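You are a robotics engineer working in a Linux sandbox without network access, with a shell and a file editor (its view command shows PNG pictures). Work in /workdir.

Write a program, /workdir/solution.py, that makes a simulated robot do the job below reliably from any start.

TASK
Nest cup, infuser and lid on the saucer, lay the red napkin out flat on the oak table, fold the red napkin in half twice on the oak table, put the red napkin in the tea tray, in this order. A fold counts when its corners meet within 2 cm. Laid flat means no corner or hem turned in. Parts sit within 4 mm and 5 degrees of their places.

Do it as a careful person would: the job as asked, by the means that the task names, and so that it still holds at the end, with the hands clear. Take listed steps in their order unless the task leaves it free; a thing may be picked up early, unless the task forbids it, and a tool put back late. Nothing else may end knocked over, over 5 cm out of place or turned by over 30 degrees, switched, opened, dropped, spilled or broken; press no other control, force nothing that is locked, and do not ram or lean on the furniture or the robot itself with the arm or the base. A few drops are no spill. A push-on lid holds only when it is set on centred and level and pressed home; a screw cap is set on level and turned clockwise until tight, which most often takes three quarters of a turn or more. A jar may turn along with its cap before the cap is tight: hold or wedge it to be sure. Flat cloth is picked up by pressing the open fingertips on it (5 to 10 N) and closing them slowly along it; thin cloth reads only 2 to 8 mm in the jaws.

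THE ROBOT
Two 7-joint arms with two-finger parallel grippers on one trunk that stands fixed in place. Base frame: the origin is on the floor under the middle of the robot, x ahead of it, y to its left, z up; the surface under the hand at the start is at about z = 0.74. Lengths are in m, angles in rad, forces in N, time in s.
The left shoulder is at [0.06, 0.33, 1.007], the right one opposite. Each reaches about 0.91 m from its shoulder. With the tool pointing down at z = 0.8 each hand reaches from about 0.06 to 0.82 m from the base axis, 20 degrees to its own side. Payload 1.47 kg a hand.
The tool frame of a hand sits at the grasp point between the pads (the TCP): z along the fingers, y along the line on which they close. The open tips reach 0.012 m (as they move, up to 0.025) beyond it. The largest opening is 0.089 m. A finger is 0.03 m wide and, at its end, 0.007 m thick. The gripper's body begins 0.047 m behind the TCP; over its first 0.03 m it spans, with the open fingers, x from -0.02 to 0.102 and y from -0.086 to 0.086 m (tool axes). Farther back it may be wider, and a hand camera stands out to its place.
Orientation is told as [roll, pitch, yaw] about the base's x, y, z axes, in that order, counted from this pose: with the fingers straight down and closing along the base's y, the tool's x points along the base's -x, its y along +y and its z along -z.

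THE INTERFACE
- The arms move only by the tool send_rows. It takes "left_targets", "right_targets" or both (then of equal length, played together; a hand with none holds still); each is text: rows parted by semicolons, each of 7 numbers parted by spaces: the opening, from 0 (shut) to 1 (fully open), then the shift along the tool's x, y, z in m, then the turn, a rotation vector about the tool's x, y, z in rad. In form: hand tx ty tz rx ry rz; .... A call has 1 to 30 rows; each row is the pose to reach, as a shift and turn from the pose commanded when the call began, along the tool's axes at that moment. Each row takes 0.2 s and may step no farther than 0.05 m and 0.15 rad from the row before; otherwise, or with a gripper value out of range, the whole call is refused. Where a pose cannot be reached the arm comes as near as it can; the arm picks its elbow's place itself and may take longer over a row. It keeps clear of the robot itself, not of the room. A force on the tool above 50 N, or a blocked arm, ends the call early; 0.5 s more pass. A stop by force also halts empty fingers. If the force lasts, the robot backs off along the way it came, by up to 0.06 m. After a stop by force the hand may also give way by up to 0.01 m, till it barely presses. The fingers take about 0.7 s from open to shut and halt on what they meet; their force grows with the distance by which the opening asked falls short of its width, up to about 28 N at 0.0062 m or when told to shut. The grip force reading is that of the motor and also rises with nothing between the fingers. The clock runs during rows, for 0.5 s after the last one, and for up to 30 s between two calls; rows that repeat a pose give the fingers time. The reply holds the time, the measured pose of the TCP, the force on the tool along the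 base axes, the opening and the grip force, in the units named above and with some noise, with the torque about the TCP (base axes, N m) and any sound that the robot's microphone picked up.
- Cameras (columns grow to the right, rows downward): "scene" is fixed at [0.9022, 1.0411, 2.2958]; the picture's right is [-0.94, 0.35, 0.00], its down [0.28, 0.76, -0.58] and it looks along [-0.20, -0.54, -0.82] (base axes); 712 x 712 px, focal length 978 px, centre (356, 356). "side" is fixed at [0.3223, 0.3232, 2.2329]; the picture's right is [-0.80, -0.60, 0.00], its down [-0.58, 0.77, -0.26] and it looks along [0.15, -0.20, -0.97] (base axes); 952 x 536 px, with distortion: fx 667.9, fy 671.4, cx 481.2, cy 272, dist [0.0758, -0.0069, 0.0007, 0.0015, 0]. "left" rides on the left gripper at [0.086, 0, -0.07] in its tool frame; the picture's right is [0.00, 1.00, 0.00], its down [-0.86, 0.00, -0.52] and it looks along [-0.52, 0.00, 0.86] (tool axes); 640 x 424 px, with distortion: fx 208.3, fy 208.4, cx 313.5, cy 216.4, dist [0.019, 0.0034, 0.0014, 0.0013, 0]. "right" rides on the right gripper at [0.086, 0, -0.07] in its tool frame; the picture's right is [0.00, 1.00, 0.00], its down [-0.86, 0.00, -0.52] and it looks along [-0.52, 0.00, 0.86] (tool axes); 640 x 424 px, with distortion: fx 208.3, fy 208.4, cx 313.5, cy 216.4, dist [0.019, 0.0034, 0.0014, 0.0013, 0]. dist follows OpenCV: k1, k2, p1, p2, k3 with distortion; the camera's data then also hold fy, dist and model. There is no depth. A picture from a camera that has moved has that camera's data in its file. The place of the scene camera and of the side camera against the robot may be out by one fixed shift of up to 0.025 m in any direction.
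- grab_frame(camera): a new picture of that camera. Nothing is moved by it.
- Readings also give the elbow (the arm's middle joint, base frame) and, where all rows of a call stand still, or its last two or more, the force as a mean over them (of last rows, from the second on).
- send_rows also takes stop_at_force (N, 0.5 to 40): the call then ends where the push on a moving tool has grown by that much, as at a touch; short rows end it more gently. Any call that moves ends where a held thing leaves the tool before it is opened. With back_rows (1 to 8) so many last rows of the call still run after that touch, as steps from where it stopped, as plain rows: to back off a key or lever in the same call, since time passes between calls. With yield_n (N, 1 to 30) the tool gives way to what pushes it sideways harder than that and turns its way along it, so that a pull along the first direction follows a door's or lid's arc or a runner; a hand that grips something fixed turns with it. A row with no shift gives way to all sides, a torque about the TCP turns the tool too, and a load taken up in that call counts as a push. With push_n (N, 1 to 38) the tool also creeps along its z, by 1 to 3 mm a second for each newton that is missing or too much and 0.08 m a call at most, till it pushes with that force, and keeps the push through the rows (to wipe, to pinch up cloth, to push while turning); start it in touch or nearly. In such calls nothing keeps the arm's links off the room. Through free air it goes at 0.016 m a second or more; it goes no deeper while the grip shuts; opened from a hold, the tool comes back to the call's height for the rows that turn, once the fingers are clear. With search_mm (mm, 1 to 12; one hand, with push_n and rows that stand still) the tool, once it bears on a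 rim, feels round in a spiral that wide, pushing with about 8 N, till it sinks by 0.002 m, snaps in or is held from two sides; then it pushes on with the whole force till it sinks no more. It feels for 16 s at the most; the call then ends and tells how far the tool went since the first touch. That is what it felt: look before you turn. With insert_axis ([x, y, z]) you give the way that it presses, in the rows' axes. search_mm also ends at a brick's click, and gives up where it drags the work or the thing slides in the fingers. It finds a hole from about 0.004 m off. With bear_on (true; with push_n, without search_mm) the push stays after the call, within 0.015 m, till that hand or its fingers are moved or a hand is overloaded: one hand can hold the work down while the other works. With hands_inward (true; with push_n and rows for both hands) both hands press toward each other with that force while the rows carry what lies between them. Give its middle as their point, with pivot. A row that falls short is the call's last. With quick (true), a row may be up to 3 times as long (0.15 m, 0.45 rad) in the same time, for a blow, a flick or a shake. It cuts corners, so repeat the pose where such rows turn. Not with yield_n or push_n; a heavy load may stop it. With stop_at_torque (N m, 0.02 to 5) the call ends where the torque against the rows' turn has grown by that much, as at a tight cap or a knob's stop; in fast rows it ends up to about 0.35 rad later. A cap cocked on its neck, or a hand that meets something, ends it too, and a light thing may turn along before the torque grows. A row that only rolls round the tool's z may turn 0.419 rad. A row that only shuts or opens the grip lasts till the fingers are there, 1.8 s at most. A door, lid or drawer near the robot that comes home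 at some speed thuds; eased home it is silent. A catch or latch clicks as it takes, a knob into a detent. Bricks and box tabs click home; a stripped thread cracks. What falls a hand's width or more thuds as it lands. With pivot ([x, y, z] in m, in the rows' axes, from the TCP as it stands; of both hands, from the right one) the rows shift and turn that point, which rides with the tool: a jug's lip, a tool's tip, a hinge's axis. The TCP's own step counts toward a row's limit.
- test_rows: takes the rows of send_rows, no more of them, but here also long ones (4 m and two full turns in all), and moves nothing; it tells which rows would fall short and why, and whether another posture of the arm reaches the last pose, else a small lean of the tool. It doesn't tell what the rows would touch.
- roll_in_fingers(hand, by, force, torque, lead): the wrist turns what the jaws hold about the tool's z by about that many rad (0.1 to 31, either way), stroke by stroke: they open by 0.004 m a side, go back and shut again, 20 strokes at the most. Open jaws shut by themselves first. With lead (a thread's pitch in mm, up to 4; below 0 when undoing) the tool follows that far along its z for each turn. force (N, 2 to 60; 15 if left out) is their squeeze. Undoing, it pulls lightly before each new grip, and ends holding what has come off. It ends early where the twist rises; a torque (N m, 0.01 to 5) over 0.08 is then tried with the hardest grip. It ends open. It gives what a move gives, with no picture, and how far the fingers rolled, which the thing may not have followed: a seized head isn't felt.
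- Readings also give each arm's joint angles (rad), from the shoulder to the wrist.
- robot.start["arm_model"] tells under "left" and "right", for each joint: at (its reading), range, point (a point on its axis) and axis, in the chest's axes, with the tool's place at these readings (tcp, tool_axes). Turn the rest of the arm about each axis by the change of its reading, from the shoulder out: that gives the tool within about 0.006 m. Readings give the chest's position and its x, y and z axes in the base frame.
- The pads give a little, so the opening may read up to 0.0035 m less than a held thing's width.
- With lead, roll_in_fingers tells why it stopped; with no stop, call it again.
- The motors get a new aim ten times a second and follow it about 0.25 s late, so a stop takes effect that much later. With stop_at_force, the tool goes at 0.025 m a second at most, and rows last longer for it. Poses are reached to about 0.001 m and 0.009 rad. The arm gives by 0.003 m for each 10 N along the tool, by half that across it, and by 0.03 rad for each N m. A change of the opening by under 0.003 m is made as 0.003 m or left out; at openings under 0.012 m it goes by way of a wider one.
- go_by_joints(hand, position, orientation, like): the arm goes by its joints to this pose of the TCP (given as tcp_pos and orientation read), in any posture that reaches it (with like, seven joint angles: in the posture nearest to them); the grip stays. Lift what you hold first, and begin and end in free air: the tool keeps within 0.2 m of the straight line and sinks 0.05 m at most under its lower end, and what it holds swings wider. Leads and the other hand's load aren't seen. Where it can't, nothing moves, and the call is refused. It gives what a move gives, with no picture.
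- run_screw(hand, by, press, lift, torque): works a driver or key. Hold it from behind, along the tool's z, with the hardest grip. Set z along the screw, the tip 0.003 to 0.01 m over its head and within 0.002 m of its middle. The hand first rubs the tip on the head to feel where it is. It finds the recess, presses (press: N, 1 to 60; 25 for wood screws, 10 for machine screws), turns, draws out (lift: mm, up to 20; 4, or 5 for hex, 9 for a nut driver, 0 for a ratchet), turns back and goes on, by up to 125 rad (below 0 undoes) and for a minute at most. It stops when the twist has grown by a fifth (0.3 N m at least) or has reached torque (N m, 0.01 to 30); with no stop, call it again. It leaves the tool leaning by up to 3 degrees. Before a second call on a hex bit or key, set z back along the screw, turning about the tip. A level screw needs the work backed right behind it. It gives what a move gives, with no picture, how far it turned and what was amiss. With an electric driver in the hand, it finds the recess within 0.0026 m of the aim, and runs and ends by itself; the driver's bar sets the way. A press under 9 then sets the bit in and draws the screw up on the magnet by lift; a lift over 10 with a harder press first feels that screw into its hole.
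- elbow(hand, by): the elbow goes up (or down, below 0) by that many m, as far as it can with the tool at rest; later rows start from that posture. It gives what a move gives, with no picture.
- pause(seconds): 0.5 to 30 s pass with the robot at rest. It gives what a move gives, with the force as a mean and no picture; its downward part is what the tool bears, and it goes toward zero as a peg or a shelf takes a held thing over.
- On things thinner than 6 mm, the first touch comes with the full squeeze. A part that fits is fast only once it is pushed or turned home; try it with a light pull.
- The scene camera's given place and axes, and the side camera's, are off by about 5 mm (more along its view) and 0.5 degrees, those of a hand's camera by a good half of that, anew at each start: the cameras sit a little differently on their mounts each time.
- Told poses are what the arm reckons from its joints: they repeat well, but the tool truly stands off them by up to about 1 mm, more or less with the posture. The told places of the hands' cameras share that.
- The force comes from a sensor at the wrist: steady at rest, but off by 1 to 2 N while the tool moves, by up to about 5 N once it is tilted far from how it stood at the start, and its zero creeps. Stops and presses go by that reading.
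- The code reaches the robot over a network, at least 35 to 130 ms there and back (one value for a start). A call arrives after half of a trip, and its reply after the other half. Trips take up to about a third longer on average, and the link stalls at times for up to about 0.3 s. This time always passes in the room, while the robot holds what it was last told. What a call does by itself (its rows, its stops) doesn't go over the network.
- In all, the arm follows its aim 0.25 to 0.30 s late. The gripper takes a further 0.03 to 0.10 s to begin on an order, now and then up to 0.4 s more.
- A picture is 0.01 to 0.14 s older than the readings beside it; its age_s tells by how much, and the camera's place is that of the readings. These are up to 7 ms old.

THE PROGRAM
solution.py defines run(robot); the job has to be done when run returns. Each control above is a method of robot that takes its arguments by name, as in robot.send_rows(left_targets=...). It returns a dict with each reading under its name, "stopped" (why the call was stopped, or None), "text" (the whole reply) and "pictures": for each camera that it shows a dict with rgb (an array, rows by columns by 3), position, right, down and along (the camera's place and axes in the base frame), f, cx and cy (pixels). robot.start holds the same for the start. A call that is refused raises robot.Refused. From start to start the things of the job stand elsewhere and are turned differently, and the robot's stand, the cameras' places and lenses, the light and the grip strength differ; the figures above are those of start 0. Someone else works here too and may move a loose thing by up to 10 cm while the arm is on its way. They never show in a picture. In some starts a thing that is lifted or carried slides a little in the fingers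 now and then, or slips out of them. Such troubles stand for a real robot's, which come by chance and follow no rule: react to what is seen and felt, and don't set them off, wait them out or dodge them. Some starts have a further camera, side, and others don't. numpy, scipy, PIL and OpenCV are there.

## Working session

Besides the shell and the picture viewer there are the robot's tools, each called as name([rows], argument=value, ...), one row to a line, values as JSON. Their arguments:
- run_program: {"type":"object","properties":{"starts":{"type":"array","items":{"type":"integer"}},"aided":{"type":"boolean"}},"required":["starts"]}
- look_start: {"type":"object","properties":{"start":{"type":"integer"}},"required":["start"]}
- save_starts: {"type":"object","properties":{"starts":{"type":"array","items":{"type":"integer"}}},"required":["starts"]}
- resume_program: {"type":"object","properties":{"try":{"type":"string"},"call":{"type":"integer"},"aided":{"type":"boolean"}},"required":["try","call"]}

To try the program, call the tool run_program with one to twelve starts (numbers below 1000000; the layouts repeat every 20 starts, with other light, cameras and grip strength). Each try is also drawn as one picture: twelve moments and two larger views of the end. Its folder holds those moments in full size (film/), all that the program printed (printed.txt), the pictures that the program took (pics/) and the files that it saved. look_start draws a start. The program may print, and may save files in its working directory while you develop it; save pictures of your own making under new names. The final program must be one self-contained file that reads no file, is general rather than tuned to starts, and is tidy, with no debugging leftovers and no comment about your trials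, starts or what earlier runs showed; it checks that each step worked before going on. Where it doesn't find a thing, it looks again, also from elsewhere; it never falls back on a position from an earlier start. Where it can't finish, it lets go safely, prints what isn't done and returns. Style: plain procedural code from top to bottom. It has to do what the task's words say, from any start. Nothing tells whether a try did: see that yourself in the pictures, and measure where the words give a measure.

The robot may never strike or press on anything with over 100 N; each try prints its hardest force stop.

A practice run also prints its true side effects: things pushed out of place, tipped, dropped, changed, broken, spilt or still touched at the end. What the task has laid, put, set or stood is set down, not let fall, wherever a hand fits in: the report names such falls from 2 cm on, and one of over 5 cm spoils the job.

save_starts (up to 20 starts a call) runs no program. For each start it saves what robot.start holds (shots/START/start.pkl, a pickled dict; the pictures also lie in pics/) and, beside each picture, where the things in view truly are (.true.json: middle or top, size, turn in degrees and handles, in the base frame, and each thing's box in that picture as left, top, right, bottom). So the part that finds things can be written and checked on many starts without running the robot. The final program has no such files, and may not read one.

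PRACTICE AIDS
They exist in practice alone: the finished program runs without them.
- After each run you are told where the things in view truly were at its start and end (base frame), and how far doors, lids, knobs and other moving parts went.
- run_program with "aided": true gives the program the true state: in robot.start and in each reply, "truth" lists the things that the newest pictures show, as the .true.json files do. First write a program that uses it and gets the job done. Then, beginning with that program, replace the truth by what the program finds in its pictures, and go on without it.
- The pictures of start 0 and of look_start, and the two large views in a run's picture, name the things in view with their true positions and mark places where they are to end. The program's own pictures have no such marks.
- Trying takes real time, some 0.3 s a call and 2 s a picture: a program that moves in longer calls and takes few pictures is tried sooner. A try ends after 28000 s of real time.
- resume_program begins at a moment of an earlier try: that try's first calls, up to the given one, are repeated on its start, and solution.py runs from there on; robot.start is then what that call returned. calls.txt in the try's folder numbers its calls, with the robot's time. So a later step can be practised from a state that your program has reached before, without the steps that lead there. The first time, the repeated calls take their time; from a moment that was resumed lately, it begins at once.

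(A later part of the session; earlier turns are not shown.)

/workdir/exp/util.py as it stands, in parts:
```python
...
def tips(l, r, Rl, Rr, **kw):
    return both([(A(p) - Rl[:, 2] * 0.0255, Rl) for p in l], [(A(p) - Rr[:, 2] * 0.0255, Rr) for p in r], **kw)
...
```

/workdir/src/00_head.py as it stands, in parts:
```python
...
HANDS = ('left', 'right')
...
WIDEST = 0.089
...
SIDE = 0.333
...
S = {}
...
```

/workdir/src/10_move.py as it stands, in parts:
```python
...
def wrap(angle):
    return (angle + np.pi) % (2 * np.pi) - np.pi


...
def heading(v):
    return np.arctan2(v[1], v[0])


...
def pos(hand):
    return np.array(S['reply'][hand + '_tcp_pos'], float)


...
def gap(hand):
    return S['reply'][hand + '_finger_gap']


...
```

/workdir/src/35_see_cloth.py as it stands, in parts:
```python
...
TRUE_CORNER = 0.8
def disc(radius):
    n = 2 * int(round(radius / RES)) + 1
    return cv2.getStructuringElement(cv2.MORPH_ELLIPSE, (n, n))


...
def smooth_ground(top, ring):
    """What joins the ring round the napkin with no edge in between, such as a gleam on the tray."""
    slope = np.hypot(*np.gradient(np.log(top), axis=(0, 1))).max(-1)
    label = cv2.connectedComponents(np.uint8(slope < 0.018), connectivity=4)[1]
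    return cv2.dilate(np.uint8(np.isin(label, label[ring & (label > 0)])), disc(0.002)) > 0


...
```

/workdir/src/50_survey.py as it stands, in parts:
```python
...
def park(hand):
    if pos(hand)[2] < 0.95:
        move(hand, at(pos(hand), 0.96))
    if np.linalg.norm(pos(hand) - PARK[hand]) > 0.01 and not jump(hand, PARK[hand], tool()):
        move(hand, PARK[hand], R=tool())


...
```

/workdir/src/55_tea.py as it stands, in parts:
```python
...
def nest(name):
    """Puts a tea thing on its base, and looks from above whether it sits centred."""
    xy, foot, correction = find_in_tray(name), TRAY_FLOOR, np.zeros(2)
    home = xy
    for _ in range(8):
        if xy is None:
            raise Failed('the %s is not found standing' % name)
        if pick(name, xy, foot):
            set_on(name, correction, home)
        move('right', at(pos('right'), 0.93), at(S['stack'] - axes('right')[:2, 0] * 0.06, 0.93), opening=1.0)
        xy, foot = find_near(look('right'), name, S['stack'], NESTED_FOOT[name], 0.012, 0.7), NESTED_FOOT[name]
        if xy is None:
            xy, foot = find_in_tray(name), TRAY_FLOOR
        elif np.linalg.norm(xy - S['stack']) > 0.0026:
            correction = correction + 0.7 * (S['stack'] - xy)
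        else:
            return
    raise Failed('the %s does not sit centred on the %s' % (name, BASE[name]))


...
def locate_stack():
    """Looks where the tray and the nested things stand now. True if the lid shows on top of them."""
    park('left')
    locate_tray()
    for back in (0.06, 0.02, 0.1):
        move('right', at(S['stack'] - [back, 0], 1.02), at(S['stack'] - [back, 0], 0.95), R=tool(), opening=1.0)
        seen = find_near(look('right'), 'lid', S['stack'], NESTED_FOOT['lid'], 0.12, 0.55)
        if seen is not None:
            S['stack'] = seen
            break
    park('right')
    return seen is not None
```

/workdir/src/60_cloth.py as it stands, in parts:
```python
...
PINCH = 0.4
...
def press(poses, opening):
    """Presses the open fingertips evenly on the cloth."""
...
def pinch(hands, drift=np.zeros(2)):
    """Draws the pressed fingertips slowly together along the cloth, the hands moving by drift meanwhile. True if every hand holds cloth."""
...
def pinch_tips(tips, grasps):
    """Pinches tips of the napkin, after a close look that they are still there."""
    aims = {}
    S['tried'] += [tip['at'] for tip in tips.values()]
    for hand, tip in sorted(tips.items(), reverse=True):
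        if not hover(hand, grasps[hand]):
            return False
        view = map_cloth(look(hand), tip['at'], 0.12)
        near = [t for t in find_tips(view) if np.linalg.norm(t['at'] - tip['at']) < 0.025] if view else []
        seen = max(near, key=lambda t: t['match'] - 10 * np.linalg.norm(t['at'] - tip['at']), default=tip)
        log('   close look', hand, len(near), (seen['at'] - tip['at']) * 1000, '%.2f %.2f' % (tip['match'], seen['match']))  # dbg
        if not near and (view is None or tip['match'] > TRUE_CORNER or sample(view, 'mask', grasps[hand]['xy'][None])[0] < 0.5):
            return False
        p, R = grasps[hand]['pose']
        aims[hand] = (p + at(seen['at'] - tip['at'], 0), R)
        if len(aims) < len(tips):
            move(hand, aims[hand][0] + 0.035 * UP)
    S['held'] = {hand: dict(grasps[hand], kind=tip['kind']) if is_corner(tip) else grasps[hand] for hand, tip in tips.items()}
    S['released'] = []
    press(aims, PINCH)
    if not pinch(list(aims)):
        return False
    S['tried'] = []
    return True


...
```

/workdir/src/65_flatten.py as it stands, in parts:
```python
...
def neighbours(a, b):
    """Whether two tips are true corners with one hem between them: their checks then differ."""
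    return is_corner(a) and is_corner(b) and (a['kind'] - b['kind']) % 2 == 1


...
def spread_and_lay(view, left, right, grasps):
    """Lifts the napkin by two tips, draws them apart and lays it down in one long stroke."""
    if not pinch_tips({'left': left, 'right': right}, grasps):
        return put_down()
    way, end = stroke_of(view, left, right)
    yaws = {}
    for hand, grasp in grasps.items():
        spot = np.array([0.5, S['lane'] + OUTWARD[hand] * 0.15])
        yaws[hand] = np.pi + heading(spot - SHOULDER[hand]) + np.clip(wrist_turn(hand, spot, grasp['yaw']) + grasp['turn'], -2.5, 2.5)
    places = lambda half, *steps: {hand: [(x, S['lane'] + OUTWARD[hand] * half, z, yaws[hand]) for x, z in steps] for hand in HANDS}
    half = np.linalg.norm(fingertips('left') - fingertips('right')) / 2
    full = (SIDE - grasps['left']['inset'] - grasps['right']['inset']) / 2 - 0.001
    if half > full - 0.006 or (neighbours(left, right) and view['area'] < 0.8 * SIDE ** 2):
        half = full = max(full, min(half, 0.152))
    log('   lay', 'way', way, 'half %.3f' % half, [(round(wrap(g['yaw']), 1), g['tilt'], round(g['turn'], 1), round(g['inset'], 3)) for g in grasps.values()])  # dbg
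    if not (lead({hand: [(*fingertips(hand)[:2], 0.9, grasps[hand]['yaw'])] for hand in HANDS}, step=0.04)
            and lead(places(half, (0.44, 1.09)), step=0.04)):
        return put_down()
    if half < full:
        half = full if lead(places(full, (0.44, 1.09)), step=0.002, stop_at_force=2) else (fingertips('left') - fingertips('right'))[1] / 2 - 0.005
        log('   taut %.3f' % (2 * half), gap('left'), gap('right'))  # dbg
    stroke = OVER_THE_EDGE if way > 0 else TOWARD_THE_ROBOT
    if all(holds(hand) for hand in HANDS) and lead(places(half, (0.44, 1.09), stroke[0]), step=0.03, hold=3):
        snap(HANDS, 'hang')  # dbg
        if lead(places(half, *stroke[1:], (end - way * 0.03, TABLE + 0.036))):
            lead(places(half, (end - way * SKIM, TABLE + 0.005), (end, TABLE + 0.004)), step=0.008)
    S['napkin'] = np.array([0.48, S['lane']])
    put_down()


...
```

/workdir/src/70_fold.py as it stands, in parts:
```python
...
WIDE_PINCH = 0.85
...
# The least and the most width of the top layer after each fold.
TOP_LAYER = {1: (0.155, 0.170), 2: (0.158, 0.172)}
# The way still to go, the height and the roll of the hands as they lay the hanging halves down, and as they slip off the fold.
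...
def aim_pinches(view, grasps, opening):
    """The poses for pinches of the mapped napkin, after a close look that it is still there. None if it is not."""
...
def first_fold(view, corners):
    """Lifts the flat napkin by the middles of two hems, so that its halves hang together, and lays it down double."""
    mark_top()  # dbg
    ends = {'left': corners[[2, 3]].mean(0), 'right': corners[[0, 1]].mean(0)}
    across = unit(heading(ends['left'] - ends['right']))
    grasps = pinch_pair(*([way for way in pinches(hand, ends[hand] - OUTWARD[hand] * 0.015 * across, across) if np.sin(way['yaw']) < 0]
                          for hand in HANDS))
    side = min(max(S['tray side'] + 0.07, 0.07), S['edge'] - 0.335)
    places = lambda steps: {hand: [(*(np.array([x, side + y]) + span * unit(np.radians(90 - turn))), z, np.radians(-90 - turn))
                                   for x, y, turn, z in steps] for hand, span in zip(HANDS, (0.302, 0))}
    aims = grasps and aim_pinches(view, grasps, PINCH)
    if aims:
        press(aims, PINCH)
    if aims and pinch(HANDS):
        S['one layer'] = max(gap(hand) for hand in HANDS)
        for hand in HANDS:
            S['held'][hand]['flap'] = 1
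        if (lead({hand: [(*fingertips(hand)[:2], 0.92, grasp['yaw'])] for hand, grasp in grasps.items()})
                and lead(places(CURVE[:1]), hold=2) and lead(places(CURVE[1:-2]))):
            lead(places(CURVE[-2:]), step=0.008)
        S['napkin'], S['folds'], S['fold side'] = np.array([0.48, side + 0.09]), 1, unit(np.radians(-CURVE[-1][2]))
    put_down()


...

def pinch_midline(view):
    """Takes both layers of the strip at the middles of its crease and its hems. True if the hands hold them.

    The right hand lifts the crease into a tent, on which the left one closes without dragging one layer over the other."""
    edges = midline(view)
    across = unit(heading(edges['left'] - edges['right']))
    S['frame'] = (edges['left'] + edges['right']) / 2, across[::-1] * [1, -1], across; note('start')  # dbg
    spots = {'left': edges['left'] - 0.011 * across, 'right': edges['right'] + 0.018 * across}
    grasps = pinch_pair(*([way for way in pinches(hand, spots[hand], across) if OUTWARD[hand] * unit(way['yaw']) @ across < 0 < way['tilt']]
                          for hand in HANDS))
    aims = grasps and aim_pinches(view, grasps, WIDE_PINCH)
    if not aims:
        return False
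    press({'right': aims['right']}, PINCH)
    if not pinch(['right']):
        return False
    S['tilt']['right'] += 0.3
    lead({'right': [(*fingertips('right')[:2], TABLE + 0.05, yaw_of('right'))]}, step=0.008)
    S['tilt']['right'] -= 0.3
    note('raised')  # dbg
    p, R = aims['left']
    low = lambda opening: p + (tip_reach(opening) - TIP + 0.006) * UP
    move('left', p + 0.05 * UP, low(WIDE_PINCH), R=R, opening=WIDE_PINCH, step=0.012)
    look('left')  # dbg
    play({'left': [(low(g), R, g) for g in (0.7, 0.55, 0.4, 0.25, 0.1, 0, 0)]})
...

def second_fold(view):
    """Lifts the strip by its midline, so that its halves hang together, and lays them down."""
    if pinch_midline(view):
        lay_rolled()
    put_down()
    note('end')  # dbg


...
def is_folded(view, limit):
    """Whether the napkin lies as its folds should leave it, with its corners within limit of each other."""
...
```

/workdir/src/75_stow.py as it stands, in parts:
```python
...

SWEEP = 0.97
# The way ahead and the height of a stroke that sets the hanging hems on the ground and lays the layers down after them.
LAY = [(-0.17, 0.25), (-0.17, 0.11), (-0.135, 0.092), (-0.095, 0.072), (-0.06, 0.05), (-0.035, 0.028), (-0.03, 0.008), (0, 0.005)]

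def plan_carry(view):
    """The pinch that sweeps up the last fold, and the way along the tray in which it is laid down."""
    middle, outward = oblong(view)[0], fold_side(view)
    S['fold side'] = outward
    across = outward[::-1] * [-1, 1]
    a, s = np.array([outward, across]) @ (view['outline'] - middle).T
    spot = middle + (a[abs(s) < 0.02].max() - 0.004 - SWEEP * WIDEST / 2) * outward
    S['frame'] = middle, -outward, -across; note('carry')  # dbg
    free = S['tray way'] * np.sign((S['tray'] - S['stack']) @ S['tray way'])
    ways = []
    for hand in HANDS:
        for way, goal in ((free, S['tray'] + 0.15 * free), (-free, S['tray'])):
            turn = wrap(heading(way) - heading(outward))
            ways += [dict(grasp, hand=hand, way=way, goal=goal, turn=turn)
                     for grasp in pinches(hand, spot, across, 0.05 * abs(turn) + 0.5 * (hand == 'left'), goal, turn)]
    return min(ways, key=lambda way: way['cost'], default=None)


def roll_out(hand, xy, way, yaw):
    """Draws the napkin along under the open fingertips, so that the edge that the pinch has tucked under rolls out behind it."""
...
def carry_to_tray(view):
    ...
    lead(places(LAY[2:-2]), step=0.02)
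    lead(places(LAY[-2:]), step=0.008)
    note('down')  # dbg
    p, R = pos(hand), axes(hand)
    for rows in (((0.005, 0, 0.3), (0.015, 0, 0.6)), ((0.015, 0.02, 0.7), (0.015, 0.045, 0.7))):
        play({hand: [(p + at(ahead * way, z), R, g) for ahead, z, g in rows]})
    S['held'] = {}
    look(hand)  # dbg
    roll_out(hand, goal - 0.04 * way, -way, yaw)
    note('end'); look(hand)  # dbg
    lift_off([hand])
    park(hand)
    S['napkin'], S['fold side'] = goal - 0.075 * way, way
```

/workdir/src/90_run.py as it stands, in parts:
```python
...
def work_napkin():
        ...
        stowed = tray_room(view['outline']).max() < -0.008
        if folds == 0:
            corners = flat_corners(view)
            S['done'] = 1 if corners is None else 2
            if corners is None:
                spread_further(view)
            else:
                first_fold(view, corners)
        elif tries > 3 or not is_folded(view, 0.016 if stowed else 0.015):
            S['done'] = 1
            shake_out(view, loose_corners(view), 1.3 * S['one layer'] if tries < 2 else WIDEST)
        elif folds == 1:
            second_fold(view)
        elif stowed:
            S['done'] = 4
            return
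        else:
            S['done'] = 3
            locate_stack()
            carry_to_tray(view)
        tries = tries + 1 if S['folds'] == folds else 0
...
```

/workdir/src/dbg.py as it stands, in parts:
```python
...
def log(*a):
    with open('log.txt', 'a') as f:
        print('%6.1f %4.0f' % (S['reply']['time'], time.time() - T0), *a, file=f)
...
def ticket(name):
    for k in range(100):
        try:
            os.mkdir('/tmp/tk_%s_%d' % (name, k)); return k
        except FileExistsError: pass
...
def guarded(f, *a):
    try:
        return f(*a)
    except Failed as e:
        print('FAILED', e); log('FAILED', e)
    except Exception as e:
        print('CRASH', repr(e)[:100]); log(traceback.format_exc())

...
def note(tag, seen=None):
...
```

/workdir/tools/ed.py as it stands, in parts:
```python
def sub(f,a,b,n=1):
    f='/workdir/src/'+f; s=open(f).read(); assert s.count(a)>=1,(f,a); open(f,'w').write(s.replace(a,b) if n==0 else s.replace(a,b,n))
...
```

View /workdir/view/m.png

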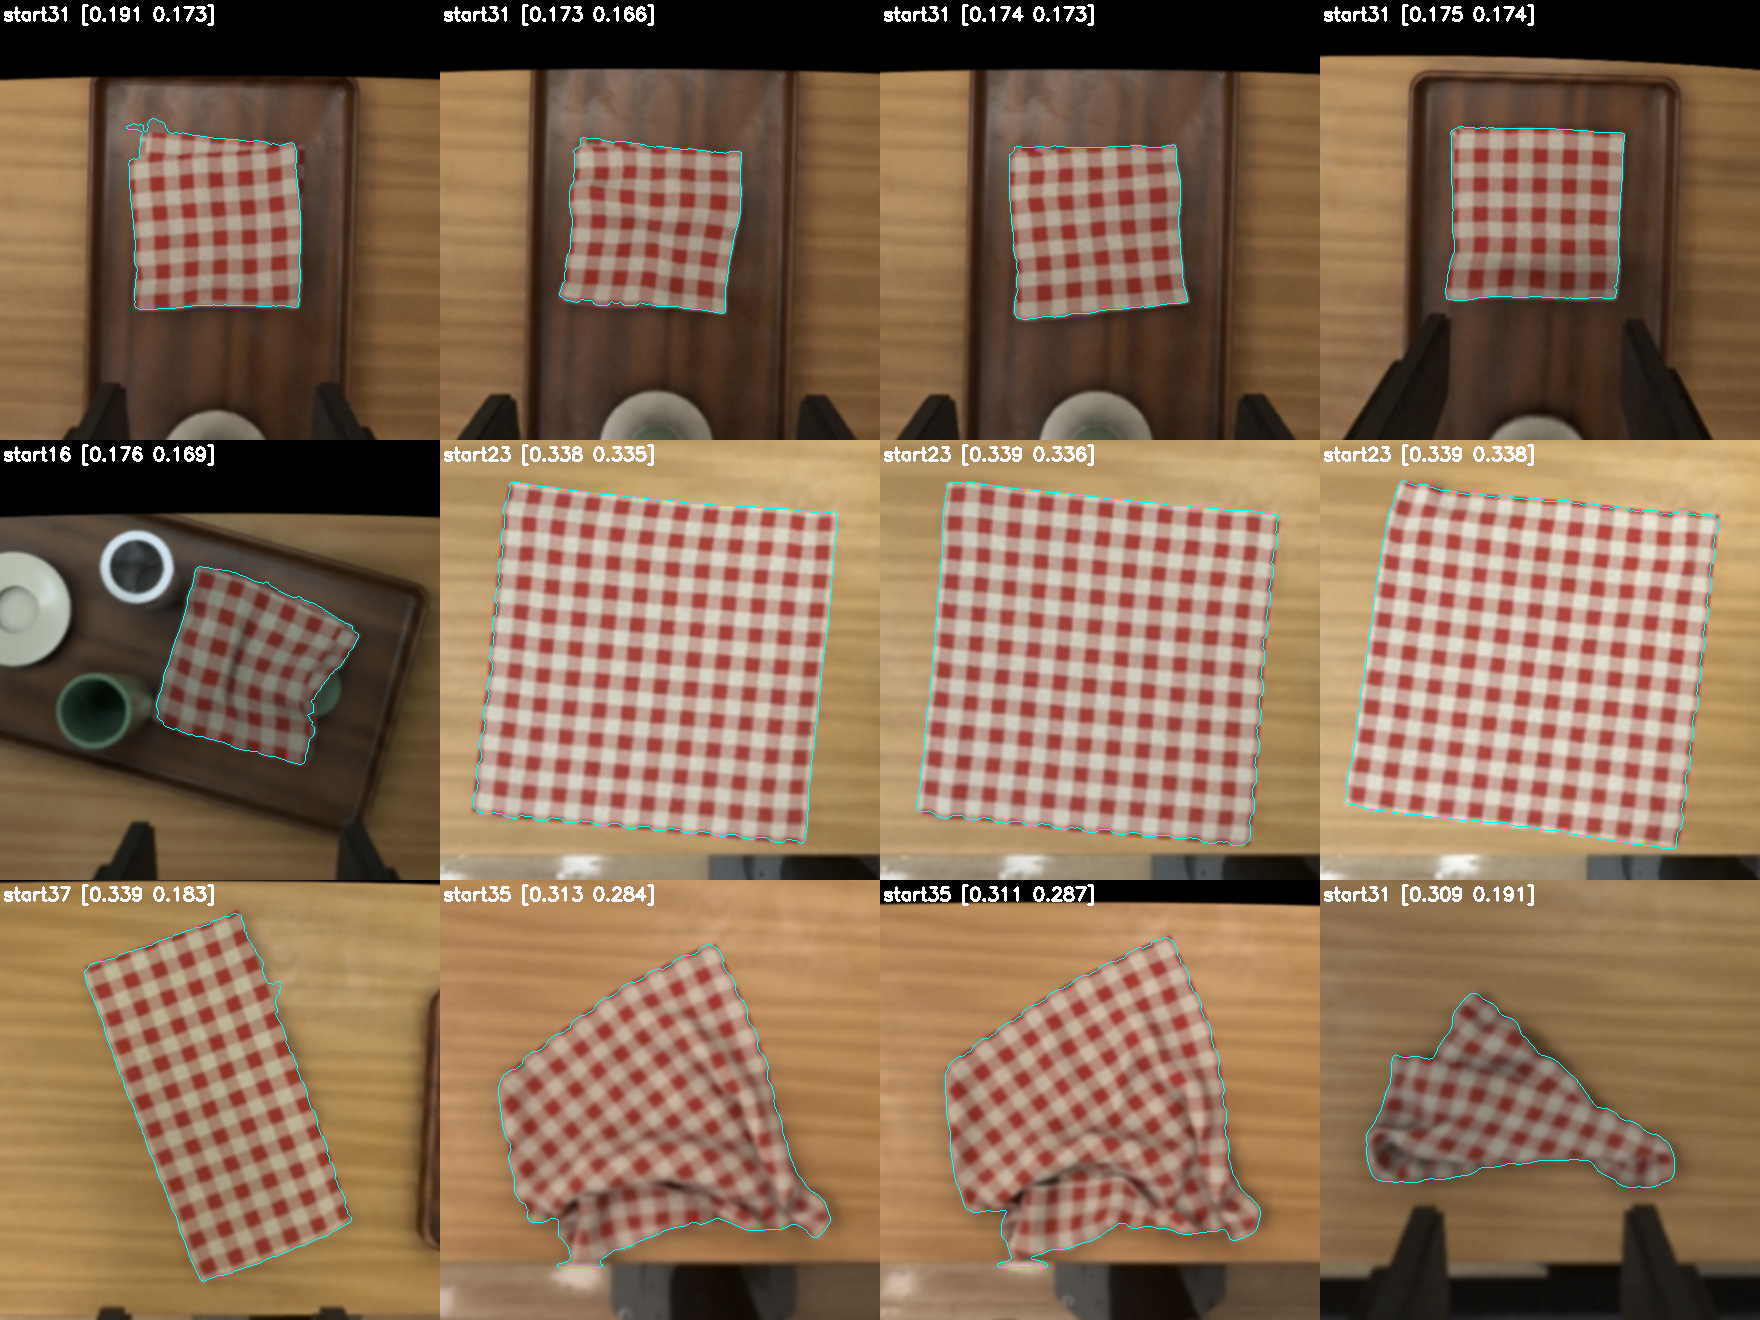

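```bash
cd /workdir && PYTHONPATH=tools python - <<'EOF'
from ed import *
f='35_see_cloth.py'
sub(f, """    return cv2.dilate(np.uint8(np.isin(label, label[ring & (label > 0)])), disc(0.002)) > 0
""", """    joined = np.uint8(np.isin(label, label[ring & (label > 0)]))
    return cv2.erode(cv2.dilate(joined, disc(0.005)), disc(0.003)) > 0
""")
sub('55_tea.py', "NESTED_FOOT[name], 0.012, 0.7)", "NESTED_FOOT[name], 0.012, 0.55)")
sub('55_tea.py', "NESTED_FOOT['lid'], 0.12, 0.55)", "NESTED_FOOT['lid'], 0.12, 0.5)")
f='60_cloth.py'
sub(f, """    for hand, tip in sorted(tips.items(), reverse=True):
""", """    if 'right' in tips and tips['right']['at'][1] > pos('left')[1] - 0.145:
        park('left')
    for hand, tip in sorted(tips.items(), reverse=True):
""")
f='65_flatten.py'
sub(f, """    if half > full - 0.006 or (neighbours(left, right) and view['area'] < 0.8 * SIDE ** 2):
""", """    one_hem = neighbours(left, right) and min(left['match'], right['match']) > TRUE_CORNER
    if half > full - 0.006 or (one_hem and view['area'] < 0.8 * SIDE ** 2):
""")
f='70_fold.py'
sub(f, "TOP_LAYER = {1: (0.155, 0.170), 2: (0.158, 0.172)}", "TOP_LAYER = {1: (0.145, 0.170), 2: (0.152, 0.173)}")
sub(f, "S['one layer'] = max(gap(hand) for hand in HANDS)", "S['one layer'] = np.mean([gap(hand) for hand in HANDS])")
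sub(f, "def pinch_midline(view):", "def pinch_midline(view, tries):")
sub(f, """    aims = grasps and aim_pinches(view, grasps, WIDE_PINCH)
    if not aims:
        return False
    press({'right': aims['right']}, PINCH)
    if not pinch(['right']):
        return False
""", """    opening = S.get('crease', PINCH) + 0.1 * min(tries, 2)
    log('RES opening', opening, S['one layer'])  # dbg
    aims = grasps and aim_pinches(view, grasps, opening)
    if not aims:
        return False
    press({'right': aims['right']}, opening)
    if not pinch(['right']) or (gap('right') < S['one layer'] + 0.0002 and tries < 2):
        return False
""")
sub(f, """def second_fold(view):""", """def second_fold(view, tries):""")
sub(f, "if pinch_midline(view):", "if pinch_midline(view, tries):")
f='75_stow.py'
sub(f, "SWEEP = 0.97\n", "SWEEP = 0.7\n")
sub(f, "LAY = [(-0.17, 0.25), (-0.17, 0.11), (-0.135, 0.092), (-0.095, 0.072), (-0.06, 0.05), (-0.035, 0.028), (-0.03, 0.008), (0, 0.005)]",
       "LAY = [(-0.17, 0.25), (-0.17, 0.135), (-0.125, 0.118), (-0.085, 0.095), (-0.05, 0.065), (-0.025, 0.033), (-0.02, 0.008), (0, 0.005)]")
sub(f, """    across = outward[::-1] * [-1, 1]
    a, s = np.array([outward, across]) @ (view['outline'] - middle).T
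    spot = middle + (a[abs(s) < 0.02].max() - 0.004 - SWEEP * WIDEST / 2) * outward
    S['frame'] = middle, -outward, -across; note('carry')  # dbg
""", """    across = outward[::-1] * [1, -1]
    middle = middle + 0.015 * across
    a, s = np.array([outward, across]) @ (view['outline'] - middle).T
    spot = middle + (a[abs(s) < 0.02].max() - 0.001 - SWEEP * WIDEST / 2) * outward
    S['frame'] = middle, -outward, across; note('carry')  # dbg
""")
sub(f, """            turn = wrap(heading(way) - heading(outward))
""", """            turn, goal = wrap(heading(way) - heading(outward)), goal + 0.015 * way[::-1] * [1, -1]
""")
sub(f, "roll_out(hand, goal - 0.04 * way, -way, yaw)", "roll_out(hand, goal - 0.04 * way - 0.015 * way[::-1] * [1, -1], -way, yaw)")
f='90_run.py'
sub(f, "is_folded(view, 0.016 if stowed else 0.015)", "is_folded(view, 0.019 if folds == 1 else 0.016)")
sub(f, "1.3 * S['one layer'] if tries < 2", "1.4 * S['one layer'] if tries < 2")
sub(f, "second_fold(view)", "second_fold(view, tries)")
EOF
python tools/mt.py; cat > exp/w4.py <<'EOF'

whole = run
def run(robot):
    S['cap'] = 1900
    S['crease'] = (0.4, 0.52)[ticket('b205') % 2]
    guarded(whole, robot)
EOF
tools/b.sh exp/w4.py; cat layouts.json | head -c 1500
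```

```text
built
[{"tray": [0.538, -0.303], "yaw": 72.0, "edge": 0.535, "near": 0.269, "stack": [0.49, -0.453]}, {"tray": [0.547, -0.374], "yaw": -156.0, "edge": 0.435, "near": 0.269, "stack": [0.692, -0.31]}, {"tray": [0.481, -0.357], "yaw": 23.0, "edge": 0.385, "near": 0.21899999999999997, "stack": [0.336, -0.42]}, {"tray": [0.46, -0.122], "yaw": 84.0, "edge": 0.585, "near": 0.269, "stack": [0.444, -0.279]}, {"tray": [0.535, -0.194], "yaw": -163.0, "edge": 0.535, "near": 0.269, "stack": [0.686, -0.146]}, {"tray": [0.447, -0.408], "yaw": 68.0, "edge": 0.435, "near": 0.21899999999999997, "stack": [0.389, -0.555]}, {"tray": [0.489, -0.183], "yaw": 0.0, "edge": 0.585, "near": 0.21899999999999997, "stack": [0.331, -0.184]}, {"tray": [0.494, -0.157], "yaw": -64.0, "edge": 0.535, "near": 0.21899999999999997, "stack": [0.425, -0.014]}, {"tray": [0.435, -0.103], "yaw": 84.0, "edge": 0.535, "near": 0.269, "stack": [0.42, -0.26]}, {"tray": [0.449, -0.373], "yaw": -73.0, "edge": 0.485, "near": 0.21899999999999997, "stack": [0.403, -0.222]}, {"tray": [0.539, -0.282], "yaw": -171.0, "edge": 0.435, "near": 0.269, "stack": [0.695, -0.257]}, {"tray": [0.495, -0.301], "yaw": -1.0, "edge": 0.435, "near": 0.21899999999999997, "stack": [0.337, -0.297]}, {"tray": [0.405, -0.407], "yaw": -91.0, "edge": 0.435, "near": 0.269, "stack": [0.407, -0.249]}, {"tray": [0.53, -0.272], "yaw": 146.0, "edge": 0.485, "near": 0.269, "stack": [0.661, -0.36]}, {"tray": [0.571, -0.245], "yaw": 161.0, "edge": 0.535, "near": 0.269, 
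```

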